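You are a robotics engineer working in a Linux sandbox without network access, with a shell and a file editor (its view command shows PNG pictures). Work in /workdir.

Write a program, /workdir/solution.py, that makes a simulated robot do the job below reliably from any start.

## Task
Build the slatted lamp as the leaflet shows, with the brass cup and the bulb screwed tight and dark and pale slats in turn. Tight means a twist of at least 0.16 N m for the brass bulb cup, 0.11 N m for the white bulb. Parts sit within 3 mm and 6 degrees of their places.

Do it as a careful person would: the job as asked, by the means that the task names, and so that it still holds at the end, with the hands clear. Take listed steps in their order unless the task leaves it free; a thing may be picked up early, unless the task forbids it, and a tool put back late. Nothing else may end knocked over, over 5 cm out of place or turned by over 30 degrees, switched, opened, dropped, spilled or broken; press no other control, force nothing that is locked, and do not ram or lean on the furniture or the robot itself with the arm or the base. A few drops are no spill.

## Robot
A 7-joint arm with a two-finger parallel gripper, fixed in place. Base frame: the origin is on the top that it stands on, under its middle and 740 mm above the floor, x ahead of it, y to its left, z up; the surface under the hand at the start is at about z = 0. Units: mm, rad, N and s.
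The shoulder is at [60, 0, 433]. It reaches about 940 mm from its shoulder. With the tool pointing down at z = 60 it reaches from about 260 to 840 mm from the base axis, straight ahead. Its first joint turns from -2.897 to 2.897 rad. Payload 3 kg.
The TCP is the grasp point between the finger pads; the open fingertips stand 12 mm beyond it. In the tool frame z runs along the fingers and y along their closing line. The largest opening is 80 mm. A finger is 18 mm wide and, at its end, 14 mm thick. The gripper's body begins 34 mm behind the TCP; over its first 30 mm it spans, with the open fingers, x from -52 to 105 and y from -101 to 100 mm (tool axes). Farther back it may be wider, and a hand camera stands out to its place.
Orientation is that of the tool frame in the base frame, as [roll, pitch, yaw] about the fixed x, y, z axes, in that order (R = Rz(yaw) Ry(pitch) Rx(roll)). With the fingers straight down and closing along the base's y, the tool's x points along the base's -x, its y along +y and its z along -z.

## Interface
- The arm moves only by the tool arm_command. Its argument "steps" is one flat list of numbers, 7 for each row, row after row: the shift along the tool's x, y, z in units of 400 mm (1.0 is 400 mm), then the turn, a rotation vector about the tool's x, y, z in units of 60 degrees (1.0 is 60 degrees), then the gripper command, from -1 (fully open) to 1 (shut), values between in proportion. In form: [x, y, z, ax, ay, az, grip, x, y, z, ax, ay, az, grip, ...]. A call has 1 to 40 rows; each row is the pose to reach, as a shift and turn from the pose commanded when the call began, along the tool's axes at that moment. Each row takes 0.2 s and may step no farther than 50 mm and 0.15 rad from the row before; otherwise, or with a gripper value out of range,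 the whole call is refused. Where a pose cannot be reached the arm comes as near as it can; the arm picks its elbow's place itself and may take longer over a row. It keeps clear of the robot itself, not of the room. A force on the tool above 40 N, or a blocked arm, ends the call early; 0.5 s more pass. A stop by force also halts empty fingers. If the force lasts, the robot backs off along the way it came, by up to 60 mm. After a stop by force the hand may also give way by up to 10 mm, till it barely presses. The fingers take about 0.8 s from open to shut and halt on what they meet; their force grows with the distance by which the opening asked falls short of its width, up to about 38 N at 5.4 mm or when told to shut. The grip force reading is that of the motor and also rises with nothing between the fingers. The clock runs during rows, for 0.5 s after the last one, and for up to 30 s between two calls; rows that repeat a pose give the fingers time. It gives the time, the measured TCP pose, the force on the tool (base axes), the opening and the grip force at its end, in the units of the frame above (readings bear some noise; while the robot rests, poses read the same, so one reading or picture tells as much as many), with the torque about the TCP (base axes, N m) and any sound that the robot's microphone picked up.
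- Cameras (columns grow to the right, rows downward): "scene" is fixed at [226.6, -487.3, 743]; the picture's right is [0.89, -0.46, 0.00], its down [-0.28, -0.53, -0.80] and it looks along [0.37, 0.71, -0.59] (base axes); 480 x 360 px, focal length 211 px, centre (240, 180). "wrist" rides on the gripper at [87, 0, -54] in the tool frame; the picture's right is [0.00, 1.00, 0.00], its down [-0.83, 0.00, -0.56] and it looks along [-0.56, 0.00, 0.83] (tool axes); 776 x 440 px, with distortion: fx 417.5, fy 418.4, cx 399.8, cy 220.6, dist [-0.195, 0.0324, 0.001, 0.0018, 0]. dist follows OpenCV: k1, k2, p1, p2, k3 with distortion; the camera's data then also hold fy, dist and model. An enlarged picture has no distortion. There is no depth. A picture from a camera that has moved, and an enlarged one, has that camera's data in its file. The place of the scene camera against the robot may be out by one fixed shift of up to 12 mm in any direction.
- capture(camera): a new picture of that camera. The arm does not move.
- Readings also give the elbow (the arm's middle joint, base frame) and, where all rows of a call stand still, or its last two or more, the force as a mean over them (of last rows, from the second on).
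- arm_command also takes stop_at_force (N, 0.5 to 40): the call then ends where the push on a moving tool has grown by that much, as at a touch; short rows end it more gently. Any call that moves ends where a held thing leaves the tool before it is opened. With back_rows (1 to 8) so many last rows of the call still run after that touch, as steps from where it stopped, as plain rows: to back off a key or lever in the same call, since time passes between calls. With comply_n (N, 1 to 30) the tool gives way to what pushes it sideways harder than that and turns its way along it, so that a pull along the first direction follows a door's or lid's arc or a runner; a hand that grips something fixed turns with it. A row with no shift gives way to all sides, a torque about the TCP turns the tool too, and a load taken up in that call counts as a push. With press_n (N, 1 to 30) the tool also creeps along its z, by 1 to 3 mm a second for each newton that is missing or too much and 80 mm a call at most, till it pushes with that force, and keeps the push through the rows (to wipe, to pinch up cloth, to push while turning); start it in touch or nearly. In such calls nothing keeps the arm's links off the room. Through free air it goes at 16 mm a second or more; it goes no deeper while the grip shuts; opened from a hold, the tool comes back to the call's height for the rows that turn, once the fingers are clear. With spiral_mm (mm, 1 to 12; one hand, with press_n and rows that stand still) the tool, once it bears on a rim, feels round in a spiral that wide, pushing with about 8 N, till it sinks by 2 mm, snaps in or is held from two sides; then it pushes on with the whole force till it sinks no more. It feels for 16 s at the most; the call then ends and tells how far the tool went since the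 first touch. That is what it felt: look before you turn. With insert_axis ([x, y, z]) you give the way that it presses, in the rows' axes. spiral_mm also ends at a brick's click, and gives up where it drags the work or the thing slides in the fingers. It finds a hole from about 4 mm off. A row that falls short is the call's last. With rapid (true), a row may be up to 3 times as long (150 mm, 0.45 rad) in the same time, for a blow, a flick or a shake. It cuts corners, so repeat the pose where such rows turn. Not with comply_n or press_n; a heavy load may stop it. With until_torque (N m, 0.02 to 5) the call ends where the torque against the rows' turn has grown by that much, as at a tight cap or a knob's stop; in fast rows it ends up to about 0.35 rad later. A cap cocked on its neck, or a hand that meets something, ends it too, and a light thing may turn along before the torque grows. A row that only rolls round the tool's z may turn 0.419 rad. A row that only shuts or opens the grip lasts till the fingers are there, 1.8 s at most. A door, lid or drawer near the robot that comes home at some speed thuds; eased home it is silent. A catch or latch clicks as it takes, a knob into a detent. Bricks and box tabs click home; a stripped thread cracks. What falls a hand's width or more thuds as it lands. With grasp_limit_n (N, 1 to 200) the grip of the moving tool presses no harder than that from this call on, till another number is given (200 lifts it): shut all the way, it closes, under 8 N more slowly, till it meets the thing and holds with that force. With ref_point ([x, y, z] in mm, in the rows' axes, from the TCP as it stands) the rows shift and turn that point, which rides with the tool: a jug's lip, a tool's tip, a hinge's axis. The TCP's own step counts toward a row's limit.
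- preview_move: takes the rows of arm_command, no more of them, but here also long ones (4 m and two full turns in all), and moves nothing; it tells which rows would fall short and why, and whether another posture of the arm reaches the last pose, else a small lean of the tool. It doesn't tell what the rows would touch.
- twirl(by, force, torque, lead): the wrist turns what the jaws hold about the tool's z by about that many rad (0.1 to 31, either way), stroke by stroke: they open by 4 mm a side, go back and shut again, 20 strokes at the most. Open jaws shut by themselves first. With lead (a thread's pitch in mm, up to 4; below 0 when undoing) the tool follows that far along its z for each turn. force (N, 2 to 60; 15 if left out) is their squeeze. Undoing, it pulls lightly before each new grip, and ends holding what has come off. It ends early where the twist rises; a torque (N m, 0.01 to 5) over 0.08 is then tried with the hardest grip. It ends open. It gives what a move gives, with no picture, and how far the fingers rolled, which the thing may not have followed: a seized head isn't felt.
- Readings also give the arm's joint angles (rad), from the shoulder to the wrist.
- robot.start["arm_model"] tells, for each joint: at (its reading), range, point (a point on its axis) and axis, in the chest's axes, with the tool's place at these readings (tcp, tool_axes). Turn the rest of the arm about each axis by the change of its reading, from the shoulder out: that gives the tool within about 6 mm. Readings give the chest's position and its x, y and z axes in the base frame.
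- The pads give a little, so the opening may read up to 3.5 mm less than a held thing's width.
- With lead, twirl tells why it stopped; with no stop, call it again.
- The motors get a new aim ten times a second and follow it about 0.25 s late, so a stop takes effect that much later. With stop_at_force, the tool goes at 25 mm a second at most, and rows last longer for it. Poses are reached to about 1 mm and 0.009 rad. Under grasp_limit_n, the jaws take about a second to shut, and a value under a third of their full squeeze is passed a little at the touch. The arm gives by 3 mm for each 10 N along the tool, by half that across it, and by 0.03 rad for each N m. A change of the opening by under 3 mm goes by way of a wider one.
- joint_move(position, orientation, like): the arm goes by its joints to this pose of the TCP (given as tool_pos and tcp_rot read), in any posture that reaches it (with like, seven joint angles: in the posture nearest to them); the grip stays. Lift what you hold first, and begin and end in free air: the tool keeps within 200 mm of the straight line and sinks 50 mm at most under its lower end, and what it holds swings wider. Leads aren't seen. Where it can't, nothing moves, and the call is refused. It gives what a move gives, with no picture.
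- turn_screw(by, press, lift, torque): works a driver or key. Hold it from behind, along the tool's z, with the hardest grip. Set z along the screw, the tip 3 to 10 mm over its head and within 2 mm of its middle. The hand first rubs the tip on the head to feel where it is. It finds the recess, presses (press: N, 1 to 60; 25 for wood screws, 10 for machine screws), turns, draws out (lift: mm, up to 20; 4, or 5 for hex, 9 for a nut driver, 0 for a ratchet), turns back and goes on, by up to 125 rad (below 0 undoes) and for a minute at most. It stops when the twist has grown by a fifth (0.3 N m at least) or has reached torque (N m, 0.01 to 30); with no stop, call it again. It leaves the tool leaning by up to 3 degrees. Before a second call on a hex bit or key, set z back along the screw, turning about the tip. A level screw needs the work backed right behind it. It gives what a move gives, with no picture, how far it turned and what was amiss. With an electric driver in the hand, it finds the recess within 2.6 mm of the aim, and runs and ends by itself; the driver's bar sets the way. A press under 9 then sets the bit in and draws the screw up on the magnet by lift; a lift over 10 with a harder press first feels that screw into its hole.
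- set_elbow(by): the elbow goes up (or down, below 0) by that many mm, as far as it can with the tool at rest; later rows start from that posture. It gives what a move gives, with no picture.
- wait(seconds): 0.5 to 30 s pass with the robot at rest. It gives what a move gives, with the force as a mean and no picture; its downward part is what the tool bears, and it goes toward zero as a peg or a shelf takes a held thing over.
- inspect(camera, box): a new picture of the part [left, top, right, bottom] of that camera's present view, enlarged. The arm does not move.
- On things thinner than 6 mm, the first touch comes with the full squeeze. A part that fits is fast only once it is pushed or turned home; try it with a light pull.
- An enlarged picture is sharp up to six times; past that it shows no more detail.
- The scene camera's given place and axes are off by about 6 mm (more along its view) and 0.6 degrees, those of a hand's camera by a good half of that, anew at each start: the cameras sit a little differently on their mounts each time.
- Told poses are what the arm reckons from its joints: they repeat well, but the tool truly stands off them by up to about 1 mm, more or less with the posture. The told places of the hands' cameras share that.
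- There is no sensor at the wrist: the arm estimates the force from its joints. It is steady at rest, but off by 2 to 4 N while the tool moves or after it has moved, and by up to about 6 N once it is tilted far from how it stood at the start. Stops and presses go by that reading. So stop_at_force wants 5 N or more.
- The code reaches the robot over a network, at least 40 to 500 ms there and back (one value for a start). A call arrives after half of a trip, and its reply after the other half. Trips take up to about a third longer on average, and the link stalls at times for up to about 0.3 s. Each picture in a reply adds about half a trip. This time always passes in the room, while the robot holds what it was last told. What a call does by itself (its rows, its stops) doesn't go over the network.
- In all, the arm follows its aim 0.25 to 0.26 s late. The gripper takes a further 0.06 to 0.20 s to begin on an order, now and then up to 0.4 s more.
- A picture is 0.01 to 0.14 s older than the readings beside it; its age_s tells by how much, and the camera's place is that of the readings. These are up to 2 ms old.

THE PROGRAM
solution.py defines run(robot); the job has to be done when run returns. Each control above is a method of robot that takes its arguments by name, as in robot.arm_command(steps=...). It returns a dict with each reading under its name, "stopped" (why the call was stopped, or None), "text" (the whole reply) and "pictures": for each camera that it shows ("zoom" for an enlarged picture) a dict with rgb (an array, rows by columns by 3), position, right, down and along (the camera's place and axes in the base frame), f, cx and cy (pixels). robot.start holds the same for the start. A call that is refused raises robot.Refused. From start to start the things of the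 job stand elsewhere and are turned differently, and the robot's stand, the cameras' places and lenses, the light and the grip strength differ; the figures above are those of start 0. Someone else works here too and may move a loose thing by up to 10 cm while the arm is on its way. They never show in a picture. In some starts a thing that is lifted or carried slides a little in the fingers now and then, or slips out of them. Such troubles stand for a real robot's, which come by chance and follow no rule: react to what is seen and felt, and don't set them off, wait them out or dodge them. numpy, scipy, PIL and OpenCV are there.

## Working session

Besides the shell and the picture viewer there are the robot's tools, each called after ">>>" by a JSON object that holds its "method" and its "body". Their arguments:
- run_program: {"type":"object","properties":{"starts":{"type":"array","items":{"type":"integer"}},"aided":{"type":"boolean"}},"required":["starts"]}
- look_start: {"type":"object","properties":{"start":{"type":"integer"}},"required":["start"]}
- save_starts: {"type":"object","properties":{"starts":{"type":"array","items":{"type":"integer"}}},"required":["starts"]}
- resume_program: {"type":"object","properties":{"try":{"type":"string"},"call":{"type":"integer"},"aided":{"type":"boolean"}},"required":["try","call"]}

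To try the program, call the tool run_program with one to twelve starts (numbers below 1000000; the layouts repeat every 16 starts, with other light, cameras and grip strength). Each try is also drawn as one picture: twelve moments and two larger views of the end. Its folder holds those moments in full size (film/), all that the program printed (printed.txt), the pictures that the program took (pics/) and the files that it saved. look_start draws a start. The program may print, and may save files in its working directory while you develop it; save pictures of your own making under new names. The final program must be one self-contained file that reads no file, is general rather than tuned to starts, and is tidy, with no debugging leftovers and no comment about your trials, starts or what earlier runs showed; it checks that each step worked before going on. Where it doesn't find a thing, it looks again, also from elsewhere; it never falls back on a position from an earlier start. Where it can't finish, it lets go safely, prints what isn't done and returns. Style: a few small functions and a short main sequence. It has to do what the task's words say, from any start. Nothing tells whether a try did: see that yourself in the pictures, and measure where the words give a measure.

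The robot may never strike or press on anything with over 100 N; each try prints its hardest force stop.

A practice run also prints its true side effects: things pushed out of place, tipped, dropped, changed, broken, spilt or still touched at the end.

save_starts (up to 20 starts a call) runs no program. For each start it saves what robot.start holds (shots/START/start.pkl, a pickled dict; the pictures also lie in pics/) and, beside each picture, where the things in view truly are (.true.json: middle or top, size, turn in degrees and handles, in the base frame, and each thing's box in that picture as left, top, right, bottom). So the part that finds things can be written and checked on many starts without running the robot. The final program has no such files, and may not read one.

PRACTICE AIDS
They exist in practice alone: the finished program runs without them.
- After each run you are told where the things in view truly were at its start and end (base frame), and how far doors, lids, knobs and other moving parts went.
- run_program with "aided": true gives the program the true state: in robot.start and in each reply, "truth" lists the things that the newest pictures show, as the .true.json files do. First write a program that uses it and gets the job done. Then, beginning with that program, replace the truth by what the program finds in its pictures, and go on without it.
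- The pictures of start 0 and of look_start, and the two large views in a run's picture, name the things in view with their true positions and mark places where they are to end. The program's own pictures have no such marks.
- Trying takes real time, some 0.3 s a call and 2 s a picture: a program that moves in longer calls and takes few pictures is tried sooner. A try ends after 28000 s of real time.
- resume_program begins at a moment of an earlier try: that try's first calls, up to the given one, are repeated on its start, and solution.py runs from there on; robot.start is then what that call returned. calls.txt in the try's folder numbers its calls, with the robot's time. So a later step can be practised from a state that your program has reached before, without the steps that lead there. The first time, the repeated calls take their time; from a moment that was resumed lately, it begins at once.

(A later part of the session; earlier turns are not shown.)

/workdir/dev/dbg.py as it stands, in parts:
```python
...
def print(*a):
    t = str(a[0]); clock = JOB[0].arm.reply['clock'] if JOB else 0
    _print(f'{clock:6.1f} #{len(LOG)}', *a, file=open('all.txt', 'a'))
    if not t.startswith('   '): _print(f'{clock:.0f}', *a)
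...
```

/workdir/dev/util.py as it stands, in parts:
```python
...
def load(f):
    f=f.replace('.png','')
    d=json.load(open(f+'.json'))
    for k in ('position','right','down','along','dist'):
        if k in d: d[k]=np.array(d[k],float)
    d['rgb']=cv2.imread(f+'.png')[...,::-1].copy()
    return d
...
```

```bash
cd /workdir; ls runs | tail -20; ls runs/030_start200; cat runs/030_start200/all.txt | cut -c1-220 | head -220
```

```text
028_start160
028_start161
028_start163
028_start164
028_start165
028_start166
028_start167
028_start168
028_start169
028_start170
028_start171
028_start172
029_start173
029_start174
029_start175
029_start182
030_start200
030_start201
030_start204
030_start206
all.txt
calls.txt
film
film.png
log.pkl
pics
printed.txt
solution.py
  22.3 #5    locate oak foot 0.225 (array([354.3, -84.2,   0. ]), np.float64(8.537736462515939e-07))
  22.3 #5    locate birch hub 0.227 (array([854.1, -20.9,   0. ]), np.float64(1.2074182697257333e-06))
  22.3 #5    locate wooden rack 0.112 (array([ 271.6, -239.6,    0. ]), np.float64(0.0))
  22.3 #5    darkness [ 0.9 -0.7 -0.6  0.8 -0.9  0.7  0.7 -0.8]
  22.3 #5    locate walnut cone 0.382 (array([675.7,  45.5,   0. ]), np.float64(0.0))
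  22.3 #5    locate maple ball 0.473 (array([ 547.7, -236.5,    0. ]), np.float64(0.0))
  22.3 #5    locate red disc 0.487 (array([ 713.1, -174.3,    0. ]), np.float64(0.0))
  22.3 #5    locate cherry spool 0.201 (array([ 766.4, -283. ,    0. ]), np.float64(1.2074182697257333e-06))
  22.3 #5    locate brass cup 0.317 (array([ 837.4, -197.4,    0. ]), np.float64(8.537736462515939e-07))
  22.3 #5    locate white bulb 0.168 (array([ 532.9, -118. ,    0. ]), np.float64(8.537736462515939e-07))
  22.3 #5    locate white leaflet 0.305 (array([ 911.9, -347.2,    1.8]), np.float64(30.294596645488735))
  58.8 #9    calib [-2.  -2.7  5.8] [ 10.2 -20.8 -15.5] (43, np.float64(0.48047318946496254))
  80.3 #10    look oak foot 0.95 [ 0.2 -0.6  0. ]
  86.4 #11    hand oak foot 0.93 [ 1.6  0.  -0.6] [ 0.  -0.5  0. ]
  86.4 #11    pick oak foot True reach 306 tilt 8 w 9.7
  88.7 #12    hand oak foot 0.93 [ 0.2  0.3 -2.1] [ 0.  -0.1 -0. ]
  92.9 #12    stop stopped in row 1: the force on the tool changed by as much as was aske None False [414.8, 55.4, 177.1] tilt 8 [-0.4, 0.1, -12.2] 
  92.9 #12    lower 0 0.3 [-0.4, 0.1, -12.2]
 104.2 #13    look walnut cone 0.97 [-0.5 -1.5  0.2]
 110.0 #14    hand walnut cone 0.93 [-0.2  0.4 -0. ] [0.1 0.1 0. ]
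 110.0 #14    pick walnut cone True reach 616 tilt 1 w 54.4
 114.3 #15    lamp 0.92 [-0.4  0.3]
 114.3 #15    base 0.92 [-0. -0.  0.]
 114.3 #15    hand walnut cone 1.0 [ 0.4 -0.  -0. ] [ 0.1  0.1 -0. ]
 116.1 #16    lamp 0.93 [-0.  -0.3]
 116.1 #16    base 0.94 [ 0. -0.  0.]
 116.1 #16    hand walnut cone 1.0 [ 0.  -0.3 -0.4] [-0.1 -0.1  0. ]
 120.3 #16    lower 0 -0.6 [-1.7, 0.1, 0.0]
 121.7 #16    stop None thud False [415.2, 56.2, 161.7] tilt 0 [-1.6, 0.1, 0.3] [-0.188, 0.154, 0.279, 2.829, -0.258, 0.164, 0.866]
 122.7 #17    lamp 0.94 [-0.1  0.3]
 122.7 #17    base 0.92 [-0.  0.  0.]
 122.7 #17    seat walnut cone 0.91 [-0.   0.  -0.1]
 133.1 #18    look maple ball 0.96 [-0.8 -0.9  0.2]
 138.7 #19    hand maple ball 1.0 [ 0.1  0.3 -0.6] [-0. -0.  0.]
 138.7 #19    pick maple ball True reach 540 tilt 0 w 47.5
 143.7 #20    lamp 0.89 [ 0.3 -0.1]
 143.7 #20    base 0.91 [-0.  0.  0.]
 143.7 #20    hand maple ball 0.84 [ 0.3 -0.2  0.2] [ 0.  -0.2  0. ]
 145.4 #21    lamp 0.92 [0. 0.]
 145.4 #21    base 0.93 [ 0. -0.  0.]
 145.4 #21    hand maple ball 1.0 [-0.2  0.1  0.1] [ 0. -0.  0.]
 149.2 #21    stop stopped in row 1: the force on the tool changed by as much as was aske None False [415.6, 55.4, 211.0] tilt 0 [0.0, 0.3, -0.5] 
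 149.2 #21    lower 0 45.9 [0.0, 0.3, -0.5]
 149.2 #22    hand maple ball 0.82 [-0.1  0.1  0. ] [ 0.  0. -0.]
 151.8 #22    lower 1 -1.5 [-1.4, 0.2, 0.5]
 153.7 #23    lamp 0.91 [-0.1  0. ]
 153.7 #23    base 0.92 [-0. -0.  0.]
 153.7 #23    seat maple ball 1.0 [-0.4 -0.1 -0.1]
 164.6 #24    look red disc 0.96 [-1.4 -1.8 -0. ]
 164.6 #25    look red disc 0.94 [ 0.  0. -0.]
 170.8 #26    hand red disc 0.94 [0.1 0.3 0.5] [-0.3 -0.2 -0. ]
 170.8 #26    pick red disc True reach 674 tilt 0 w 49.3
 176.1 #27    lamp 0.97 [-0.4 -0. ]
 176.1 #27    base 0.96 [-0. -0.  0.]
 176.1 #27    hand red disc 0.94 [ 0.1 -0.  -0.4] [ 0.1  0.1 -0. ]
 178.5 #28    lamp 0.97 [ 0.4 -0.3]
 178.5 #28    base 0.97 [-0. -0.  0.]
 178.5 #28    hand red disc 0.97 [ 0.4 -0.1  0.3] [ 0.1  0.1 -0. ]
 183.5 #28    lower 0 -1.3 [-1.8, 0.5, -0.5]
 185.4 #29    lamp 0.9 [-0.   0.2]
 185.4 #29    base 0.88 [-0.  0.  0.]
 185.4 #29    seat red disc 0.96 [ 0.  -0.2 -0.2]
 198.7 #30    look cherry spool 0.91 [-2.4 -1.4  0.2]
 198.7 #31    look cherry spool 0.91 [0.3 0.1 0.1]
 204.3 #32    hand cherry spool 0.95 [ 0.2  0.1 -0.3] [-0.1 -0.   0. ]
 204.3 #32    pick cherry spool True reach 759 tilt 0 w 39.6
 210.7 #33    lamp 0.94 [-0.1  0.1]
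 210.7 #33    base 0.93 [ 0. -0.  0.]
 210.7 #33    hand cherry spool 0.98 [0.4 0.2 0.1] [-0.2 -0.3  0. ]
 211.7 #34    lamp 0.93 [0.  0.1]
 211.7 #34    base 0.93 [ 0.1 -0.1  0. ]
 211.7 #34    hand cherry spool 0.98 [ 0.  -0.1 -0.2] [0. 0. 0.]
 215.4 #34    lower 0 -1.3 [-1.7, -0.2, -1.3]
 217.5 #35    lamp 0.92 [-0.2 -0. ]
 217.5 #35    base 0.92 [-0.1 -0.   0. ]
 217.5 #35    seat cherry spool 0.95 [-0.2  0.1 -0.2]
 227.5 #36    look birch hub 0.98 [-1.4 -2.5 -0.1]
 227.5 #37    look birch hub 0.98 [ 0.1 -0.1  0.1]
 233.6 #38    hand birch hub 0.83 [ 0.5 -0.2  0.2] [0.  0.1 0. ]
 233.6 #38    pick birch hub True reach 786 tilt 8 w 30.2
 238.6 #39    lamp 0.94 [0.5 0.1]
 238.6 #39    base 0.92 [0. 0. 0.]
 238.6 #39    hand birch hub 0.83 [ 0.2  0.4 -0.5] [ 0.  -0.1  0. ]
 241.1 #40    lamp 0.95 [-0.2  0.2]
 241.1 #40    base 0.9 [-0.3  0.   0. ]
 241.1 #40    hand birch hub 0.78 [-0.3  0.4  0.2] [-0. -0.  0.]
 244.1 #40    stop stopped in row 2: the force on the tool changed by as much as was aske None False [415.2, 56.2, 198.0] tilt 8 [-0.9, 2.3, -0.7] 
 244.1 #40    lower 0 22.2 [-0.9, 2.3, -0.7]
 244.1 #41    hand birch hub 0.79 [ 0.  -0.3  0.2] [-0.   1.2 -0. ]
 245.7 #41    lower 1 -0.2 [-0.5, 1.0, 2.1]
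 248.2 #42    lamp 0.82 [ 0.3 -0.1]
 248.2 #42    base 0.88 [ 0. -0.  0.]
 248.2 #42    seat birch hub 0.98 [-0.4 -0.1 -0.5]
 262.9 #43    look brass cup 0.21 [-1.6 -0.5  0. ]
 262.9 #43 the brass cup is not where it was; trying again
 285.1 #47    locate brass cup 0.412 (array([ 760.9, -213.8,   -0.5]), np.float64(0.3520431495124607))
 285.1 #47    locate brass cup 0.284 (array([ 760.6, -214.3,   49.1]), np.float64(178.69775616771796))
 304.4 #48    look brass cup 0.9 [-0.4  0.1 -0.4]
 309.7 #49    hand brass cup 0.85 [ 0.4 -0.  -0.3] [-0.5 -0.3  0. ]
 309.7 #49    pick brass cup True reach 732 tilt 0 w 29.5
 315.4 #50    lamp 0.96 [-0.7 -0.3]
 315.4 #50    base 0.96 [0.2 0.  0. ]
 315.4 #50    hand brass cup 0.89 [ 0.1  0.  -0.1] [-0.2 -0.3  0. ]
 317.3 #51    lamp 0.96 [-0.   0.2]
 317.3 #51    base 1.0 [ 0.3 -0.1  0. ]
 317.3 #51    hand brass cup 0.96 [-0.2  0.2  0.1] [ 0.  0. -0.]
 319.8 #51    lower 0 -0.2 [-0.8, -0.1, -1.5]
 321.9 #52    lamp 0.97 [0.2 0.1]
 321.9 #52    base 1.0 [-0.   0.2  0. ]
 321.9 #52    seat brass cup 0.93 [ 0.2 -0.4  3.1]
 393.2 #52    twirl None 17.977 None [414.9, 56.2, 205.4]
 429.3 #52    twirl the twist at the wrist rose to the torque asked for 3.403 None [412.3, 57.3, 204.8]
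 430.3 #53    lamp 0.93 [-1.7  5.1]
 430.3 #53    base 1.0 [-0.4 -0.4  0. ]
 430.3 #53    seat brass cup 0.88 [-0.2  0.2 -1.4]
 439.4 #54    look white bulb 0.91 [-0.1 -1.3 -0.1]
 445.0 #55    hand white bulb 0.84 [ 0.3 -0.4 -0.7] [ 0.2 -0.   0. ]
 445.0 #55    pick white bulb True reach 486 tilt 0 w 43.2
 449.5 #56    lamp 0.88 [0.  0.2]
 449.5 #56    base 0.8 [ 0.1 -1.   0. ]
 449.5 #56    hand white bulb 0.88 [-0.2 -0.2  0.3] [0.1 0.  0. ]
 452.2 #57    lamp 0.92 [0.2 0.2]
 452.2 #57    base 0.82 [ 0.1  0.1 -0. ]
 452.2 #57    hand white bulb 0.9 [ 0.1 -0.2  0.4] [-0. -0.  0.]
 454.9 #57    lower 0 0.5 [-0.4, 1.1, 3.4]
 456.8 #58    lamp 0.93 [-0.2  0.1]
 456.8 #58    base 1.0 [-0.1 -0.2  0. ]
 456.8 #58    seat white bulb 0.82 [0.3 0.8 8.4]
 538.6 #58    twirl the twist at the wrist rose to the torque asked for 18.029 None [412.9, 60.6, 254.3]
 539.5 #59    lamp 0.91 [-0.5 -0.1]
 539.5 #59    base 1.0 [0.  0.1 0. ]
 539.5 #59    seat white bulb 0.9 [-0.2 -0.1 -0.1]
 551.1 #60    look walnut slat 1.0 [-2.  -1.  -0.1]
 551.1 #61    look walnut slat 1.0 [ 0.1 -0.1 -0. ]
 556.5 #62    hand walnut slat 0.95 [0.1 0.1 0.4] [ 0.  -0.3 -0. ]
 556.5 #62    pick walnut slat True reach 365 tilt 0 w 7.6
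 561.1 #63    lamp 0.92 [ 0.4 -0.4]
 561.1 #63    base 0.92 [-0.1 -0.1  0. ]
 561.1 #63    hand walnut slat 0.95 [ 0.4 -0.4 -0.8] [ 0.1 -0.1 -0. ]
 563.5 #64    lamp 0.88 [-0.2  0.1]
 563.5 #64    base 0.94 [ 0.  -0.1  0. ]
 563.5 #64    hand walnut slat 0.96 [-0.2  0.4 -0.1] [ 0. -0. -0.]
 566.3 #64    stop stopped in row 1: the force on the tool changed by as much as was aske None False [431.9, 16.9, 255.5] tilt 0 [-1.1, 0.5, 0.2] 
 566.3 #64    lower 0 1.0 [-1.1, 0.5, 0.2]
 568.2 #65    lamp 0.9 [ 0.1 -0.1]
 568.2 #65    base 1.0 [ 0.1 -0.2  0. ]
 568.2 #65    seat walnut slat 0.97 [-0.  -0.4 -0.1]
 575.3 #66    look walnut slat 0.99 [-1.5 -0.8 -0. ]
 580.5 #67    hand walnut slat 0.98 [ 0.4 -0.3  0.5] [ 0.  -0.3  0. ]
 580.5 #67    pick walnut slat True reach 363 tilt 0 w 7.6
 585.9 #68    lamp 0.89 [0.3 0.6]
 585.9 #68    base 0.89 [0. 0. 0.]
 585.9 #68    hand walnut slat 0.92 [-0.1  0.   0.2] [-0.  0.  0.]
 588.8 #69    lamp 0.89 [-0.1 -0.5]
 588.8 #69    base 0.95 [ 0. -0.  0.]
 588.8 #69    hand walnut slat 0.97 [ 0.1 -0.2 -0.1] [ 0. -0. -0.]
 592.0 #69    stop stopped in row 1: the force on the tool changed by as much as was aske None False [393.3, 105.5, 256.7] tilt 1 [-1.4, 0.1, -0.7] 
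 592.0 #69    lower 0 1.8 [-1.4, 0.1, -0.7]
 594.0 #70    lamp 0.9 [-0.2  0.2]
 594.0 #70    base 1.0 [ 0.3 -0.1  0. ]
 594.0 #70    seat walnut slat 0.99 [-0.  -0.5 -0.3]
 601.3 #71    look walnut slat 0.99 [-1.6 -0.9 -0.1]
 606.5 #72    hand walnut slat 0.93 [0.  0.3 1.1] [ 0. -0.  0.]
 606.5 #72    pick walnut slat True reach 329 tilt 0 w 7.6
 613.3 #73    lamp 0.91 [0.2 0.3]
 613.3 #73    base 0.91 [-0. -0.  0.]
 613.3 #73    hand walnut slat 0.95 [ 0.5 -0.9 -1.7] [ 0.1  0.  -0. ]
 615.5 #74    lamp 0.86 [ 0.4 -0.3]
 615.5 #74    base 0.93 [-0.1 -0.   0. ]
 615.5 #74    hand walnut slat 0.89 [-0.  -0.1 -0.4] [-0. -0.  0.]
 618.1 #74    stop stopped in row 1: the force on the tool changed by as much as was aske None False [456.4, 79.9, 255.7] tilt 0 [-1.9, 0.6, 0.3] 
 618.1 #74    lower 0 0.1 [-1.9, 0.6, 0.3]
 620.4 #75    lamp 0.88 [-0.2 -0. ]
 620.4 #75    base 1.0 [-0.8  0.2  0. ]
 620.4 #75    seat walnut slat 0.99 [-0.   0.4 -0.4]
 633.9 #76    look walnut slat 0.93 [-2.4  0.2 -0. ]
 633.9 #77    look walnut slat 0.97 [ 0.9  0.1 -0. ]
 639.3 #78    hand walnut slat 1.0 [ 0.3 -0.2  1. ] [ 0.  -0.1 -0. ]
 639.3 #78    pick walnut slat True reach 237 tilt 16 w 7.6
 644.6 #79    lamp 0.91 [-0.2  0.8]
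 644.6 #79    base 0.9 [0. 0. 0.]
 644.6 #79    hand walnut slat 0.97 [-0.3  0.4  0.7] [ 0.1  0.  -0. ]
 646.0 #80    lamp 0.86 [-0.7 -0. ]
 646.0 #80    base 0.87 [-0. -0.  0.]
 646.0 #80    hand walnut slat 1.0 [-0.1 -0.3 -0.8] [ 0.2  0.1 -0. ]
 648.7 #80    stop stopped in row 1: the force on the tool changed by as much as was aske None False [368.0, 43.3, 258.4] tilt 16 [-2.0, 1.5, 0.1] 
 648.7 #80    lower 0 2.1 [-2.0, 1.5, 0.1]
 648.7 #81    hand walnut slat 0.97 [-0.5  0.2 -0.1] [0.3 0.1 0. ]
 649.9 #81    stop stopped in row 1: the force on the tool changed by as much as was aske None False [368.0, 43.3, 258.4] tilt 16 [-1.8, 1.6, -0.2] 
 649.9 #81    lower 1 2.0 [-1.8, 1.6, -0.2]
 649.9 #82    hand walnut slat 0.96 [-0.1  0.1 -0. ] [0. 0. 0.]
 667.7 #82    lower 2 0.1 [-3.8, -0.2, 11.3]
 670.0 #83    lamp 0.91 [0.4 0.2]
 670.0 #83    base 1.0 [0.8 0.1 0. ]
 670.0 #83    seat walnut slat 0.99 [ 0.   0.6 -1.1]
 682.3 #84    look maple slat 0.97 [-1.5 -0.9 -0. ]
 687.7 #85    hand maple slat 0.92 [ 0.4 -0.2  0.9] [-0.  -0.2 -0. ]
 687.7 #85    pick maple slat True reach 408 tilt 0 w 7.6
 692.9 #86    lamp 0.92 [ 0.4 -0.6]
 692.9 #86    base 0.92 [-0. -0.  0.]
 692.9 #86    hand maple slat 0.97 [ 0.1 -0.1 -0.1] [ 0.1 -0.  -0. ]
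 695.9 #87    lamp 0.92 [-0.2 -0.5]
 695.9 #87    base 0.93 [-0.  0.  0.]
 695.9 #87    hand maple slat 0.89 [-0.  -0.2 -1.1] [-0.  0.  0.]
 698.6 #87    stop stopped in row 1: the force on the tool changed by as much as was aske None False [457.6, 43.6, 256.1] tilt 0 [-1.3, 1.1, 0.7] 
 698.6 #87    lower 0 0.8 [-1.3, 1.1, 0.7]
 700.8 #88    lamp 0.88 [0.2 0.1]
 700.8 #88    base 1.0 [-0.3 -0.1  0. ]
 700.8 #88    seat maple slat 0.98 [-0.4 -0.   0.5]
 709.4 #89    look maple slat 0.96 [-1.3 -0.9 -0. ]
 714.5 #90    hand maple slat 0.95 [ 0.2 -0.1  0.2] [ 0.  -0.3 -0. ]
 714.5 #90    pick maple slat True reach 316 tilt 0 w 7.6
 720.1 #91    lamp 0.89 [-0.2  0.4]
 720.1 #91    base 0.88 [-0. -0.  0.]
 720.1 #91    hand maple slat 0.95 [-0.1  0.1 -0.8] [-0. -0.  0.]
 721.6 #92    lamp 0.86 [-0.1 -0.4]
 721.6 #92    base 0.87 [-0. -0.  0.]
 721.6 #92    hand maple slat 0.99 [ 0.1 -0.1  0.7] [-0.1 -0.2 -0. ]
 725.8 #92    stop stopped in row 1: the force on the tool changed by as much as was aske None False [429.6, 106.3, 255.6] tilt 0 [-1.1, 0.2, -0.3] 
 725.8 #92    lower 0 1.2 [-1.1, 0.2, -0.3]
```

```bash
cd /workdir; grep -n "pick walnut slat" runs/030_start206/all.txt | head -1; awk 'NR>150' runs/030_start206/all.txt | cut -c1-170 | sed 's/stopped in row \([0-9]\): the force on the tool changed by as much as was aske/force/' | head -150
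```

```text
134: 622.3 #56    pick walnut slat True reach 376 tilt 0 w 7.6
 660.1 #62    lamp 0.93 [ 0.4 -0.6]
 660.1 #62    base 0.93 [-0.1 -0.   0. ]
 660.1 #62    hand walnut slat 0.98 [ 0.2 -0.4  1.1] [-0.  -0.2  0. ]
 662.2 #63    lamp 0.83 [-0.2  0.9]
 662.2 #63    base 0.92 [-0.  0.  0.]
 662.2 #63    hand walnut slat 0.97 [-0.6  0.4  1. ] [ 0.   0.1 -0. ]
 666.4 #63    stop force None False [438.2, -173.7, 254.6] tilt 0 [-0.6, -2.0, 0.0] 
 666.4 #63    lower 0 5.0 [-0.6, -2.0, 0.0]
 666.4 #64    hand walnut slat 0.83 [ 0.6 -0.5 -0.2] [-0.  -0.1 -0. ]
 668.0 #64    stop force None False [438.4, -174.2, 254.7] tilt 0 [-2.9, -0.9, 0.5] 
 668.0 #64    lower 1 5.0 [-2.9, -0.9, 0.5]
 668.0 #65    hand walnut slat 0.94 [-0.5  0.1  0.1] [0.  0.3 0. ]
 687.2 #65    stop force None False [438.9, -174.4, 253.1] tilt 1 [-1.1, 0.5, -0.4] 
 687.2 #65    lower 2 3.5 [-1.1, 0.5, -0.4]
 687.2 #66    hand walnut slat 0.98 [-0.7  0.3 -0.5] [0.  0.3 0. ]
 688.6 #66 the walnut slat does not go in; trying again
 692.0 #67    lamp 0.94 [ 0.5 -0.8]
 692.0 #67    base 0.95 [-0. -0.  0.]
 692.0 #67    hand walnut slat 0.98 [ 0.4 -0.3  0.1] [-0.  -0.3  0. ]
 696.1 #68    lamp 0.81 [-0.4  0.6]
 696.1 #68    base 0.95 [ 0. -0.  0.]
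 696.1 #68    hand walnut slat 0.95 [-0.3  0.3  0. ] [ 0.   0.1 -0. ]
 700.5 #68    stop force None False [439.4, -174.5, 253.3] tilt 1 [-1.0, 1.8, -0.6] 
 700.5 #68    lower 0 3.3 [-1.0, 1.8, -0.6]
 700.5 #69    hand walnut slat 0.95 [-0.4 -0.1 -0.8] [0.  0.4 0. ]
 702.2 #69    stop force None False [439.7, -174.5, 253.3] tilt 1 [-3.1, 0.1, -2.0] 
 702.2 #69    lower 1 2.5 [-3.1, 0.1, -2.0]
 702.2 #70    hand walnut slat 0.99 [-0.1 -0.1  0.5] [0.  0.2 0. ]
 720.9 #70    lower 2 1.2 [-5.2, 3.7, 12.6]
 724.0 #71    lamp 0.82 [ 0.2 -0.3]
 724.0 #71    base 1.0 [-0.1 -0.2  0. ]
 724.0 #71    seat walnut slat 0.95 [-0.5 -0.2  0.7]
 731.6 #72    look walnut slat 0.97 [ 0.1  0.7 -0. ]
 738.1 #73    hand walnut slat 0.87 [-0.5 -0.  -0.7] [0.  0.2 0. ]
 738.1 #73    pick walnut slat True reach 357 tilt 0 w 7.6
 743.3 #74    lamp 0.9 [ 0.2 -0.4]
 743.3 #74    base 0.9 [0.1 0.  0. ]
 743.3 #74    hand walnut slat 0.95 [-0.3  0.1  1.5] [ 0.  -0.1 -0. ]
 745.3 #75    lamp 0.81 [-0.4  0.4]
 745.3 #75    base 0.86 [-0.   0.1  0. ]
 745.3 #75    hand walnut slat 0.94 [-0.6  0.3  0.6] [-0.  0. -0.]
 750.6 #75    stop force None False [438.1, -79.7, 256.2] tilt 0 [-1.5, 0.5, 0.0] 
 750.6 #75    lower 0 2.4 [-1.5, 0.5, 0.0]
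 750.6 #76    hand walnut slat 0.91 [-0.4  0.1  1. ] [-0.   0.2  0. ]
 752.3 #76    stop force None False [438.2, -79.7, 256.2] tilt 0 [-1.7, 0.4, 0.0] 
 752.3 #76    lower 1 3.4 [-1.7, 0.4, 0.0]
 752.3 #77    hand walnut slat 0.97 [-0.1 -0.   0.7] [-0.   0.1  0. ]
 771.3 #77    stop force None False [438.9, -79.4, 254.6] tilt 0 [-3.0, 0.7, 0.8] 
 771.3 #77    lower 2 2.4 [-3.0, 0.7, 0.8]
 771.3 #78    hand walnut slat 0.92 [-0.1 -0.3 -1.1] [-0.   0.3  0. ]
 774.6 #79    lamp 0.88 [ 0.2 -0.4]
 774.6 #79    base 1.0 [-0.1  0.5  0. ]
 774.6 #79    seat walnut slat 0.95 [-0.2  0.5  0.1]
 782.8 #80    look walnut slat 0.96 [-0.4  0.3 -0. ]
 789.4 #81    hand walnut slat 0.86 [-0.7  0.4  0.9] [ 0.   0.3 -0. ]
 789.4 #81    pick walnut slat True reach 350 tilt 0 w 7.6
 796.9 #82    lamp 0.9 [ 0.2 -0.5]
 796.9 #82    base 0.88 [-0. -0.  0.]
 796.9 #82    hand walnut slat 0.86 [ 0.5 -0.5 -0.8] [0.2 0.  0. ]
 800.7 #83    lamp 0.8 [-0.2  0.7]
 800.7 #83    base 0.87 [ 0.2 -0.   0. ]
 800.7 #83    hand walnut slat 0.96 [-0.1  0.1  0.4] [ 0.1  0.  -0. ]
 805.5 #83    lower 0 1.5 [-2.5, -1.1, 5.1]
 808.5 #84    lamp 0.87 [-0.2 -0.2]
 808.5 #84    base 1.0 [ 0.2 -0.2  0. ]
 808.5 #84    seat walnut slat 0.94 [-0.2 -0.5  0.5]
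 818.2 #85    look walnut slat 0.94 [-0.1  0.3 -0. ]
 824.6 #86    hand walnut slat 0.92 [-0.8  0.5  2.5] [ 0.   0.2 -0. ]
 824.6 #86    pick walnut slat True reach 265 tilt 8 w 7.6
 832.4 #87    lamp 0.87 [ 0.5 -0.1]
 832.4 #87    base 0.85 [ 0. -0.  0.]
 832.4 #87    hand walnut slat 1.0 [-0.2 -0.7 -1. ] [-0.5 -0.   0. ]
 836.4 #88    lamp 0.81 [-0.   0.5]
 836.4 #88    base 0.83 [ 0. -0.  0.]
 836.4 #88    hand walnut slat 0.86 [-0.3  0.2  1.9] [-0. -0. -0.]
 839.7 #88    stop force None False [390.1, -126.7, 257.4] tilt 8 [-0.9, 1.7, -1.1] 
 839.7 #88    lower 0 4.6 [-0.9, 1.7, -1.1]
 839.7 #89    hand walnut slat 0.88 [-0.2 -0.3 -1.2] [-0.2 -0.  -0. ]
 841.3 #89    stop force None False [390.4, -126.8, 257.4] tilt 8 [-1.8, -0.2, -0.4] 
 841.3 #89    lower 1 3.4 [-1.8, -0.2, -0.4]
 841.3 #90    hand walnut slat 0.86 [ 0.  -0.  -0.2] [-0.1 -0.  -0. ]
 860.0 #90    lower 2 1.6 [-0.2, -2.9, 14.2]
 862.7 #91    lamp 0.82 [ 0.3 -0.1]
 862.7 #91    base 1.0 [-0.3 -0.2  0. ]
 862.7 #91    seat walnut slat 0.9 [-0.1 -0.2  1.4]
 874.5 #92    look maple slat 0.97 [-0.3  0.4  0. ]
 880.8 #93    hand maple slat 0.92 [-0.5  0.3  1.6] [ 0. -0.  0.]
 880.8 #93    pick maple slat True reach 410 tilt 0 w 7.6
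 886.1 #94    lamp 0.91 [-0.3 -0.6]
 886.1 #94    base 0.91 [0. 0. 0.]
 886.1 #94    hand maple slat 0.98 [-0.2 -0.2  0.1] [-0.1  0.1  0. ]
 889.9 #95    lamp 0.8 [0.2 0.3]
 889.9 #95    base 0.77 [-0.  0.  0.]
 889.9 #95    hand maple slat 0.99 [-0.1 -0.2  0.3] [ 0.1 -0.1 -0. ]
 893.6 #95    stop force None False [405.4, -92.0, 267.6] tilt 0 [-2.2, 1.1, 0.3] 
 893.6 #95    lower 0 14.3 [-2.2, 1.1, 0.3]
 893.6 #96    hand maple slat 0.99 [-0.1  0.2  0.9] [ 0. -0.  0.]
 895.4 #96    stop force None False [405.6, -92.2, 267.5] tilt 0 [-3.2, 0.0, -0.6] 
 895.4 #96    lower 1 15.1 [-3.2, 0.0, -0.6]
 895.4 #97    hand maple slat 0.99 [ 0.1 -0.   0. ] [-0.  0. -0.]
 900.8 #97    stop stopped in row 1: it sank and bears again, or is held from two sides;  None False [404.2, -92.3, 256.0] tilt 0 [-1.6, -1.1, -0.9] 
 902.0 #97    stop force None False [404.5, -92.5, 256.0] tilt 0 [-1.1, -0.3, -0.9] 
 902.0 #97    lower 2 3.6 [-1.1, -0.3, -0.9]
 902.0 #98    hand maple slat 1.0 [ 0.6 -0.3  0.9] [ 0.2 -0.2  0. ]
 903.5 #98 the maple slat does not go in; trying again
 906.9 #99    lamp 0.92 [-0.1 -0.3]
 906.9 #99    base 0.9 [-0. -0.  0.]
 906.9 #99    hand maple slat 0.94 [-0.9  0.1 -1.5] [-0.2  0.2 -0. ]
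 910.8 #100    lamp 0.76 [0.2 0.2]
 910.8 #100    base 0.72 [-0.1  0.   0. ]
 910.8 #100    hand maple slat 0.99 [ 0.1 -0.5  0.2] [ 0.1 -0.1 -0. ]
 914.6 #100    stop force None False [405.4, -91.2, 267.4] tilt 0 [-2.2, -0.1, 0.1] 
 914.6 #100    lower 0 14.7 [-2.2, -0.1, 0.1]
 914.6 #101    hand maple slat 0.99 [-0.3  0.4  1.2] [ 0. -0.  0.]
 916.2 #101    stop force None False [404.9, -91.0, 266.9] tilt 0 [-0.2, -0.3, -1.7] 
 916.2 #101    lower 1 15.3 [-0.2, -0.3, -1.7]
 916.2 #102    hand maple slat 0.99 [ 0.1 -0.  -0.4] [-0.  0. -0.]
 937.0 #102    stop force None False [404.8, -91.9, 254.6] tilt 0 [-1.3, 0.0, -0.8] 
 937.0 #102    lower 2 2.7 [-1.3, 0.0, -0.8]
 937.0 #103    hand maple slat 0.97 [-0.2  0.3  1.4] [ 0.1 -0.1  0. ]
 938.4 #103 the maple slat does not go in; trying again
 941.8 #104    lamp 0.9 [-0.3  0.1]
 941.8 #104    base 0.9 [ 0.1 -0.   0. ]
 941.8 #104    hand maple slat 0.97 [-0.3 -0.  -0.4] [-0.1  0.1  0. ]
 943.8 #105    lamp 0.76 [0.5 0. ]
 943.8 #105    base 0.74 [-0.3  0.   0. ]
 943.8 #105    hand maple slat 0.99 [ 0.5 -0.3  0.8] [ 0.3 -0.3 -0. ]
 948.8 #105    stop force None False [406.0, -90.9, 254.7] tilt 0 [-1.9, -0.3, -1.0] 
 948.8 #105    lower 0 4.6 [-1.9, -0.3, -1.0]
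 948.8 #106    hand maple slat 0.99 [-0.2  0.3  0.2] [-0.1  0.1  0. ]
 950.5 #106    stop force None False [406.2, -91.2, 254.7] tilt 0 [-2.8, 0.6, 0.0] 
 950.5 #106    lower 1 4.8 [-2.8, 0.6, 0.0]
 950.5 #107    hand maple slat 0.99 [0.1 0.1 0.4] [ 0. -0. -0.]
 969.2 #107    stop force None False [404.8, -92.5, 253.2] tilt 1 [-0.8, 0.1, -0.8] 
 969.2 #107    lower 2 3.7 [-0.8, 0.1, -0.8]
 969.2 #108    hand maple slat 0.99 [0.3 0.  1.2] [ 0. -0. -0.]
 970.6 #108 the maple slat does not go in; trying again
 973.9 #109    lamp 0.89 [-0.1 -0.2]
 973.9 #109    base 0.91 [0.1 0.  0. ]
 973.9 #109    hand maple slat 0.97 [-0.  -0.4 -1.2] [ 0. -0.  0.]
 976.8 #110    lamp 0.77 [-0.2  0.3]
 976.8 #110    base 0.77 [-0.1 -0.   0. ]
 976.8 #110    hand maple slat 0.99 [-0.5  0.2  0.4] [ 0. -0.  0.]
 980.6 #110    stop force None False [406.3, -90.7, 264.3] tilt 1 [-1.8, 0.4, -0.8] 
 980.6 #110    lower 0 15.2 [-1.8, 0.4, -0.8]
 980.6 #111    hand maple slat 0.95 [ 0.2 -0.2 -0.2] [-0.1  0.1 -0. ]
 982.9 #111    stop force None False [406.2, -91.1, 253.2] tilt 1 [0.1, 0.6, 0.4] 
 982.9 #111    lower 1 4.0 [0.1, 0.6, 0.4]
 982.9 #112    hand maple slat 0.99 [-0.2  0.1 -0.4] [-0.2  0.2 -0. ]
1001.7 #112    stop force None False [406.4, -91.6, 251.9] tilt 0 [-1.1, -1.4, -0.4] 
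```

```bash
cd /workdir; cat runs/030_start204/all.txt | cut -c1-200 | head -70; cat dev/fake.py dev/vz.py dev/lg.py
```

```text
  27.0 #5    locate oak foot 0.208 (array([570.8, 190.6,   0. ]), np.float64(0.0))
  27.0 #5    locate birch hub 0.243 (array([232.8,  84.8,   0. ]), np.float64(0.0))
  27.0 #5    locate wooden rack 0.149 (array([777.6, 290.8,   0. ]), np.float64(1.7075472925031877e-06))
  27.0 #5    darkness [ 0.9 -0.8 -0.7  0.9 -0.8  0.9  0.9 -0.7]
  27.0 #5    locate walnut cone 0.454 (array([366.5, 141.8,  -0. ]), np.float64(nan))
  27.0 #5    locate maple ball 0.528 (array([438. , 256.1,   0. ]), np.float64(8.537736462515939e-07))
  27.0 #5    locate red disc 0.537 (array([525.2, 335.1,   0. ]), np.float64(0.0))
  27.0 #5    locate cherry spool 0.248 (array([300.2, 339.1,   0. ]), np.float64(1.2074182697257333e-06))
  27.0 #5    locate brass cup 0.414 (array([630.8,  66.4,   0. ]), np.float64(8.537736462515939e-07))
  27.0 #5    locate white bulb 0.278 (array([425. , 360.3,   0. ]), np.float64(0.0))
  27.0 #5    locate white leaflet 0.182 (array([176. , 414.8,   4.5]), np.float64(30.21667355429504))
  72.4 #9    calib [ 0.1 -2.6 -5.5] [ -8.3   4.8 -11.6] (61, np.float64(0.7349497667130972))
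 106.2 #10    look oak foot 0.9 [ 0.3 -0.1  0. ]
 113.4 #11    hand oak foot 0.91 [ 2.6 -0.4 -5.3] [ 0.5 -0.5 -0. ]
 113.4 #11    pick oak foot True reach 544 tilt 0 w 9.2
 116.1 #11 stop stopped in row 1: the held thing left the tool; the commanded pose is  None False [571.5, 190.6, 218.1] tilt 0 [0.3, 0.7, -1.0] [-0.012, 0.36, 0.358, 2.232, -0.222, 0.586, -0.272]
 116.1 #11 the oak foot has left the fingers; trying again
 140.5 #15    locate oak foot 0.253 (array([569.3, 190.4,   0. ]), np.float64(1.2074182697257333e-06))
 167.6 #16    look oak foot 0.93 [0.5 0.1 0.1]
 175.4 #16 the oak foot has left the fingers; trying again
 176.5 #16 stop stopped in row 1: the held thing left the tool; the commanded pose is  None False [571.5, 191.4, 220.0] tilt 0 [1.3, 0.6, -0.1] [-0.417, 0.464, 0.759, 2.21, -0.527, 0.658, -0.009]
 203.1 #20    locate oak foot 0.249 (array([568.4, 191. ,   0. ]), np.float64(1.2074182697257333e-06))
 230.2 #21    look oak foot 0.91 [0.1 0.3 0.1]
 238.1 #22    hand oak foot 0.41 [-0.7  0.3  1.4] [-0.1  0.2  0. ]
 238.1 #22    hand oak foot 0.44 [-1.   0.3  2.1] [ 0.1 -0.1 -0. ]
 238.1 #22    pick oak foot True reach 544 tilt 0 w 8.6
 242.4 #22 stop stopped in row 1: the held thing left the tool; the commanded pose is  None False [569.4, 192.2, 217.7] tilt 0 [0.7, 0.1, -0.9] [-0.133, 0.377, 0.476, 2.236, -0.302, 0.588, -0.155]
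 242.4 #22 the oak foot has left the fingers; trying again
 267.7 #26    locate oak foot 0.228 (array([568.5, 193.6,   0. ]), np.float64(8.537736462515939e-07))
 294.0 #27    look oak foot 0.88 [0.5 0.6 0.1]
 301.9 #28    hand oak foot 0.37 [-3.6  0.5  3.6] [-0.7  1.1  0. ]
 301.9 #28    hand oak foot 0.33 [ 4.2  0.4 -9.9] [ 0.2 -0.4 -0. ]
 301.9 #28    pick oak foot True reach 546 tilt 0 w 8.9
 306.7 #28 stop stopped in row 1: the held thing left the tool; the commanded pose is  None False [569.8, 195.0, 219.6] tilt 0 [-1.3, 0.3, 0.4] [-2.402, -0.356, 2.779, 2.234, 0.225, 0.586, -0.354]
 306.7 #28 the oak foot has left the fingers; trying again
 332.8 #32    locate oak foot 0.227 (array([567.8, 195.3,   0. ]), np.float64(1.2074182697257333e-06))
 360.0 #33    look oak foot 0.9 [0.2 0.3 0.2]
 367.8 #34    hand oak foot 0.39 [-0.2  0.6  3.3] [-0.  0.  0.]
 367.8 #34    hand oak foot 0.43 [-0.5  0.6  4.2] [ 0.3 -0.4 -0. ]
 367.8 #34    pick oak foot True reach 546 tilt 0 w 8.6
 370.6 #34 stop stopped in row 1: the held thing left the tool; the commanded pose is  None False [569.1, 196.3, 219.5] tilt 0 [0.8, 0.6, -0.3] [-2.032, -0.45, 2.416, 2.213, 0.497, 0.649, -0.714]
 370.6 #34 the oak foot has left the fingers; trying again
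 396.4 #38    locate oak foot 0.233 (array([567.5, 197.2,   0. ]), np.float64(1.2074182697257333e-06))
 420.5 #39    look oak foot 0.89 [0.5 0.2 0.2]
 427.9 #40    hand oak foot 0.92 [ 0.2  0.4 -9.1] [ 0.1 -0.1 -0. ]
 427.9 #40    pick oak foot True reach 545 tilt 0 w 9.2
 430.4 #40 stop stopped in row 1: the held thing left the tool; the commanded pose is  None False [568.1, 196.9, 218.1] tilt 0 [0.5, 0.6, -1.6] [-2.047, -0.443, 2.435, 2.22, 0.489, 0.634, -0.705]
 430.4 #40 the oak foot has left the fingers; trying again
 454.0 #44    locate oak foot 0.245 (array([566.6, 197.5,   0. ]), np.float64(1.4787793334710982e-06))
 477.4 #45    look oak foot 0.92 [0.1 0.1 0.2]
 484.6 #46    hand oak foot 0.86 [ 1.   1.2 -5.7] [ 0.2 -0.2  0. ]
 484.6 #46    pick oak foot True reach 543 tilt 0 w 8.9
 487.1 #46 stop stopped in row 1: the held thing left the tool; the commanded pose is  None False [566.6, 197.9, 217.5] tilt 0 [1.1, 1.2, -0.8] [-2.032, -0.447, 2.424, 2.224, 0.501, 0.634, -0.698]
 487.1 #46 the oak foot has left the fingers; trying again
 510.5 #50    locate oak foot 0.247 (array([565.3, 197.3,   0. ]), np.float64(1.4787793334710982e-06))
 538.0 #51    look oak foot 0.89 [0.2 0.5 0.1]
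 545.1 #52    hand oak foot 0.9 [ 1.7  0.  -5.6] [ 0.3 -0.4 -0. ]
 545.1 #52    pick oak foot True reach 541 tilt 0 w 9.2
 548.0 #52 stop stopped in row 1: the held thing left the tool; the commanded pose is  None False [565.3, 198.2, 218.0] tilt 0 [2.0, 0.1, -0.2] [-2.016, -0.449, 2.41, 2.227, 0.511, 0.634, -0.717]
 548.0 #52 the oak foot has left the fingers; trying again
 573.5 #56    locate oak foot 0.229 (array([564.6, 197.8,   0. ]), np.float64(1.4787793334710982e-06))
 599.7 #57    look oak foot 0.89 [0.6 0.5 0.1]
 607.2 #58    hand oak foot 0.9 [ 0.4  0.1 -7.2] [ 0.1 -0.1 -0. ]
 607.2 #58    pick oak foot True reach 541 tilt 0 w 8.9
 610.0 #58 stop stopped in row 1: the held thing left the tool; the commanded pose is  None False [564.8, 198.4, 218.1] tilt 0 [1.5, 1.5, -1.0] [-2.04, -0.436, 2.433, 2.231, 0.489, 0.63, -0.721]
 610.0 #58 the oak foot has left the fingers; trying again
 635.2 #62    locate oak foot 0.256 (array([561.6, 194.5,   0. ]), np.float64(8.537736462515939e-07))
 661.7 #63    look oak foot 0.89 [0.2 0.6 0.1]
 669.1 #64    hand oak foot 0.91 [-0.4  0.1 -6. ] [-0.  0.  0.]
 669.1 #64    pick oak foot True reach 539 tilt 0 w 9.2
# offline kinematic stand-in for the robot, for testing the planner
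import sys,time,pickle,re,numpy as np
sys.path.insert(0,'/workdir/dev')
from util import truth,bench
src=''.join(open(f'/workdir/src/{f}').read() for f in ('a_model.py','b_vision.py','c_arm.py','d_bench.py','e_job.py'))
src=re.sub(r'.*# DEV\n','',src)
exec(compile(src,'sol','exec'))
class Fake:
    class Refused(Exception): pass
    def __init__(s,i):
        s.start=pickle.load(open(f'/workdir/shots/{i}/start.pkl','rb')); s.r=dict(s.start); s.r['elbow']=[0,0,2000]; s.start['elbow']=[0,0,2000]; s.t=0; s.w=80
        s.T=shift(*s.start['tool_pos']); s.T[:3,:3]=Rotation.from_euler('xyz',s.start['tcp_rot']).as_matrix(); s.i=i; s.log=[]
    def arm_command(s,steps,**k):
        R=np.array(steps).reshape(-1,7); r=R[-1]; s.T=s.T@shift(*r[:3]*400)@turn(*r[3:6]*np.pi/3); s.t+=.2*len(R)+.7
        w=(1-r[6])*40
        s.r=dict(s.r,tool_pos=s.T[:3,3].tolist(),tcp_rot=Rotation.from_matrix(s.T[:3,:3]).as_euler('xyz').tolist(),width=w if w>1 else s.w,text='',stopped=None)
        return s.r
    def preview_move(s,steps): return {'text':''}
    def twirl(s,**k): return dict(s.r,stopped='twist')
exec(open('/workdir/dev/leaf.py').read())
def survey(self):
    i=self.robot.i; c,u,v=bench(i); self.rack.pose=R=shift(*c)@turn(z=np.arctan2(u[1],u[0])); self.block.pose=R@shift(-420,45)
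    self.leaflet.pose=R@leaf(i)@shift(-220,0,2)@turn(x=-np.pi/6)
    for t in truth(i):
        w=t['name'].split(); P=shift(*t['centre'][:2],t['foot_top_z'][0])@turn(z=np.radians(t['yaw']))
        [p for p in self.parts if p.kind==w[-1] and p.pose is None and (p.round or p.name==t['name'])][0].pose=P
    self.arm.move(*climb(self.arm.tool,420))
Job.survey=survey
for n in ('look_at','look_in_hand','view','take_stock'): setattr(Job,n,lambda *a:None)
Job.look_at_lamp=Job.height_on_lamp=lambda *a:0
Job.find=lambda *a:[]
pk=Job.pick
def pick(self,part,goals,rise):
    tr=self.arm.travel
    def travel(goal,solids,lowest=0,then=()):
        self.robot.w=self.arm.opening-10
        return tr(goal,solids,lowest,then)
    self.arm.travel=travel; r0=np.hypot(part.pose[0,3]-60,part.pose[1,3])
    try: ok=pk(self,part,goals,rise)
    finally: del self.arm.travel
    t=np.degrees(tilt(self.arm.tool))
    self.robot.log.append(f"{part.name[:1] if part.kind=='slat' else part.kind[:2]}"+(f"[r{r0:.0f} t{t:.0f} w{self.robot.w:.0f}]" if ok and (t>1 or (part.kind=='slat' and self.robot.w>20)) else '')+('' if ok else '!'))
    return ok
Job.pick=pick
pd=Job.put_down
def put_down(self,places):
    p=self.arm.held; a=p.pose[:2,3].copy(); pd(self,places); self.robot.log.append(f'->{norm(a-p.pose[:2,3]):.0f}'+('L' if p.pose[2,2]<.5 else ''))
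Job.put_down=put_down
if __name__=='__main__':
  for i in (list(map(int,sys.argv[2:])) or range(16))[int(sys.argv[1])::2]:
    f=Fake(i); t=time.time(); print=lambda *a:f.log.append('<'+str(a[0])[:40]+'>'); run(f); del print; print(i,round(time.time()-t),round(f.t),' '.join(f.log),flush=True)
exec(open('/workdir/dev/lg.py').read())
exec(open('/workdir/src/b_vision.py').read())
import time
def hand(tool,width):
    return [Part0('finger', tool @ turn(z=a) @ shift(0, width/2+9.5) @ turn(x=.13)) for a in (0,np.pi)]
import copy
_P={}
NAMES={n.split()[1]:n for n in 'oak foot,walnut cone,maple ball,red disc,cherry spool,birch hub,brass cup,white bulb,maple slat,maple rack,maple block,white leaflet,black finger'.split(',')}
def Part0(kind,pose=None):
    if kind not in _P: _P[kind]=Part(NAMES.get(kind,kind))
    p=copy.copy(_P[kind]); p.pose=pose; return p
def view(l,corr=None):
    p=load(l['file']); v=View(p,hand(l['tool'],l['width'])); v.rgb=p['rgb']
    if corr is not None: v.camera=v.told@corr
    return v
def scene(l):
    out=[]
    for n,m,P in l['poses']:
        p=Part0(n,P); p.mounted=m; out.append(p)
    if l['rack'] is not None: out+= [Part0('rack',l['rack']),Part0('block',l['rack']@shift(-420,45))]
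    return out
def draw(v,parts,others=None,s=2,col=(0,255,0),im=None):
    if im is None: im=cv2.resize(v.rgb[...,::-1],None,fx=s,fy=s,interpolation=cv2.INTER_CUBIC)
    for p in parts:
        o,c=contours(p.edges,apply(inv(p.pose),v.eye[None])[0]); b=p.edges[o|c]; P=apply(p.pose,b[:,0]); k=v.shows(v.pixels(P))
        for q in [p,*v.hand,*(others if others is not None else parts)]:
            k[k]=~q.hides(P[k],v.eye,-.5 if q is p else .7)
        for u in (v.pixels(P[k])+.5)*s-.5: cv2.circle(im,tuple(np.rint(u*4).astype(int).tolist()),3,col,-1,cv2.LINE_AA,2)
    return im
import sys,pickle,glob; sys.path.insert(0,'/workdir/dev')
from util import *
exec(open('/workdir/src/a_model.py').read())
def log(run):
    L=pickle.load(open(f'/workdir/runs/{run}/log.pkl','rb'))
    F=sorted(f for f in glob.glob(f'/workdir/runs/{run}/pics/*_wrist.png') if '000_' not in f)
    for l,f in zip(L,F): l['file']=f
    if len(L)!=len(F): print('mismatch',run,len(L),len(F))
    return L
```

```bash
cd /workdir; cat dev/util.py; python3 - <<'E'
import pickle,numpy as np
np.set_printoptions(precision=1,suppress=True,linewidth=200)
L=pickle.load(open('runs/030_start206/log.pkl','rb'))
print(len(L)); l=L[62]; print(l['by'],l['clock']); 
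for t in l['truth']: print(t)
E
sed -n 1,12p runs/030_start206/calls.txt; ls runs/030_start206/pics | head
```

```text
import json, numpy as np, cv2, glob, os, pickle
np.set_printoptions(precision=2,suppress=True,linewidth=200)
def load(f):
    f=f.replace('.png','')
    d=json.load(open(f+'.json'))
    for k in ('position','right','down','along','dist'):
        if k in d: d[k]=np.array(d[k],float)
    d['rgb']=cv2.imread(f+'.png')[...,::-1].copy()
    return d
def proj(pic,P):
    d=np.asarray(P,float)-pic['position']
    z=d@pic['along']; x=d@pic['right']/z; y=d@pic['down']/z
    if 'dist' in pic:
        k1,k2,p1,p2,_=pic['dist']; r2=x*x+y*y; f=1+k1*r2+k2*r2*r2
        x,y=x*f+2*p1*x*y+p2*(r2+2*x*x), y*f+p1*(r2+2*y*y)+2*p2*x*y
    return np.stack([pic['cx']+pic['f']*x,pic['cy']+pic.get('fy',pic['f'])*y],-1)
def warp(pic,o,u,v,ur,vr,s):
    a,b=np.meshgrid(np.arange(ur[0],ur[1],1/s),np.arange(vr[1],vr[0],-1/s))
    P=np.array(o)+a[...,None]*np.array(u)+b[...,None]*np.array(v)
    uv=(proj(pic,P)-0.5).astype(np.float32)
    return cv2.remap(pic['rgb'],uv[...,0],uv[...,1],cv2.INTER_LINEAR)[...,::-1].copy()
def grid(im,ur,vr,s,st=5):
    ov=im.copy()
    for x in range(int(np.ceil(ur[0]/st))*st,int(ur[1])+1,st):
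        cv2.line(ov,(int((x-ur[0])*s),0),(int((x-ur[0])*s),im.shape[0]),(255,255,0),1)
    for y in range(int(np.ceil(vr[0]/st))*st,int(vr[1])+1,st):
        cv2.line(ov,(0,int((vr[1]-y)*s)),(im.shape[1],int((vr[1]-y)*s)),(255,255,0),1)
    im=cv2.addWeighted(im,.72,ov,.28,0)
    for x in range(int(np.ceil(ur[0]/st/2))*st*2,int(ur[1])+1,st*2): cv2.putText(im,str(x),(int((x-ur[0])*s)-6,im.shape[0]-4),0,.4,(0,255,255),1)
    for y in range(int(np.ceil(vr[0]/st/2))*st*2,int(vr[1])+1,st*2): cv2.putText(im,str(y),(2,int((vr[1]-y)*s)+4),0,.4,(0,255,255),1)
    return im
def side(f,c,ur,vr,s,st=5):
    p=load(f); d=np.array(c[:2])-p['position'][:2]; d/=np.linalg.norm(d)
    return grid(warp(p,[c[0],c[1],0],[d[1],-d[0],0],[0,0,1],ur,vr,s),ur,vr,s,st)
def truth(i):
    T={}
    for c in ['scene','wrist']:
        for t in json.load(open(f'/workdir/shots/{i}/pics/000_{c}.true.json'))['things']:
            T[(t['name'],tuple(t['centre']))]=t
    return list(T.values())
def bench(i):
    S=[t for t in truth(i) if 'slat' in t['name'].split()]
    c=np.mean([t['centre'] for t in S],0); c[2]=0; a=np.radians(S[0]['yaw'])
    return c,np.array([np.cos(a),np.sin(a),0]),np.array([-np.sin(a),np.cos(a),0])
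161
['run', 'build', 'step', 'insert'] 662.2
{'name': 'weighted lamp foot', 'centre': [438.0, -126.0, 94.0], 'size': [140.0, 140.0, 188.0], 'yaw': -2.0, 'tilt': 0, 'foot_top_z': [0.0, 188.0]}
{'name': 'walnut cone', 'centre': [437.0, -126.0, 47.0], 'size': [56.0, 53.0, 27.0], 'yaw': 32.0, 'tilt': 0, 'foot_top_z': [34.0, 61.0]}
{'name': 'maple ball', 'centre': [437.0, -126.0, 81.0], 'size': [49.0, 47.0, 40.0], 'yaw': 95.0, 'tilt': 0, 'foot_top_z': [61.0, 101.0]}
{'name': 'red disc', 'centre': [438.0, -126.0, 109.0], 'size': [50.0, 48.0, 16.0], 'yaw': -100.0, 'tilt': 0, 'foot_top_z': [101.0, 117.0]}
{'name': 'cherry spool', 'centre': [438.0, -126.0, 133.0], 'size': [40.0, 38.0, 32.0], 'yaw': 85.0, 'tilt': 0, 'foot_top_z': [117.0, 149.0]}
{'name': 'slotted hub', 'centre': [437.0, -126.0, 161.0], 'size': [120.0, 120.0, 24.0], 'yaw': -2.0, 'tilt': 0, 'foot_top_z': [149.0, 173.0]}
{'name': 'walnut slat', 'centre': [310.0, -255.0, 62.0], 'size': [30.0, 8.0, 115.0], 'yaw': 180.0, 'tilt': 0, 'foot_top_z': [5.0, 120.0]}
{'name': 'maple slat', 'centre': [190.0, -255.0, 62.0], 'size': [30.0, 8.0, 115.0], 'yaw': 180.0, 'tilt': 0, 'foot_top_z': [5.0, 120.0]}
{'name': 'walnut slat', 'centre': [438.0, -175.0, 219.0], 'size': [30.0, 8.0, 115.0], 'yaw': 178.0, 'tilt': 0, 'foot_top_z': [162.0, 277.0]}
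{'name': 'maple slat', 'centre': [250.0, -255.0, 62.0], 'size': [30.0, 8.0, 115.0], 'yaw': 180.0, 'tilt': 0, 'foot_top_z': [5.0, 120.0]}
{'name': 'walnut slat', 'centre': [130.0, -255.0, 62.0], 'size': [30.0, 8.0, 115.0], 'yaw': 180.0, 'tilt': 0, 'foot_top_z': [5.0, 120.0]}
{'name': 'maple slat', 'centre': [310.0, -325.0, 62.0], 'size': [30.0, 8.0, 115.0], 'yaw': 180.0, 'tilt': 0, 'foot_top_z': [5.0, 120.0]}
{'name': 'walnut slat', 'centre': [190.0, -325.0, 62.0], 'size': [30.0, 8.0, 115.0], 'yaw': 180.0, 'tilt': 0, 'foot_top_z': [5.0, 120.0]}
{'name': 'maple slat', 'centre': [130.0, -325.0, 62.0], 'size': [30.0, 8.0, 115.0], 'yaw': 180.0, 'tilt': 0, 'foot_top_z': [5.0, 120.0]}
{'name': 'brass bulb cup', 'centre': [438.0, -126.0, 196.0], 'size': [30.0, 29.0, 47.0], 'yaw': 178.0, 'tilt': 0, 'foot_top_z': [173.0, 220.0]}
{'name': 'white bulb', 'centre': [438.0, -126.0, 237.0], 'size': [45.0, 43.0, 80.0], 'yaw': 153.0, 'tilt': 0, 'foot_top_z': [197.0, 277.0]}
1 1.1 s arm_command
2 3.8 s joint_move
3 4.4 s preview_move
4 7.2 s arm_command
5 7.4 s capture
6 8.2 s preview_move
7 12.5 s arm_command
8 12.8 s capture
9 13.5 s preview_move
10 16.7 s arm_command
11 16.9 s capture
12 17.6 s preview_move
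000_scene.json
000_scene.png
000_wrist.json
000_wrist.png
006_wrist.json
006_wrist.png
010_wrist.json
010_wrist.png
013_wrist.json
013_wrist.png
```

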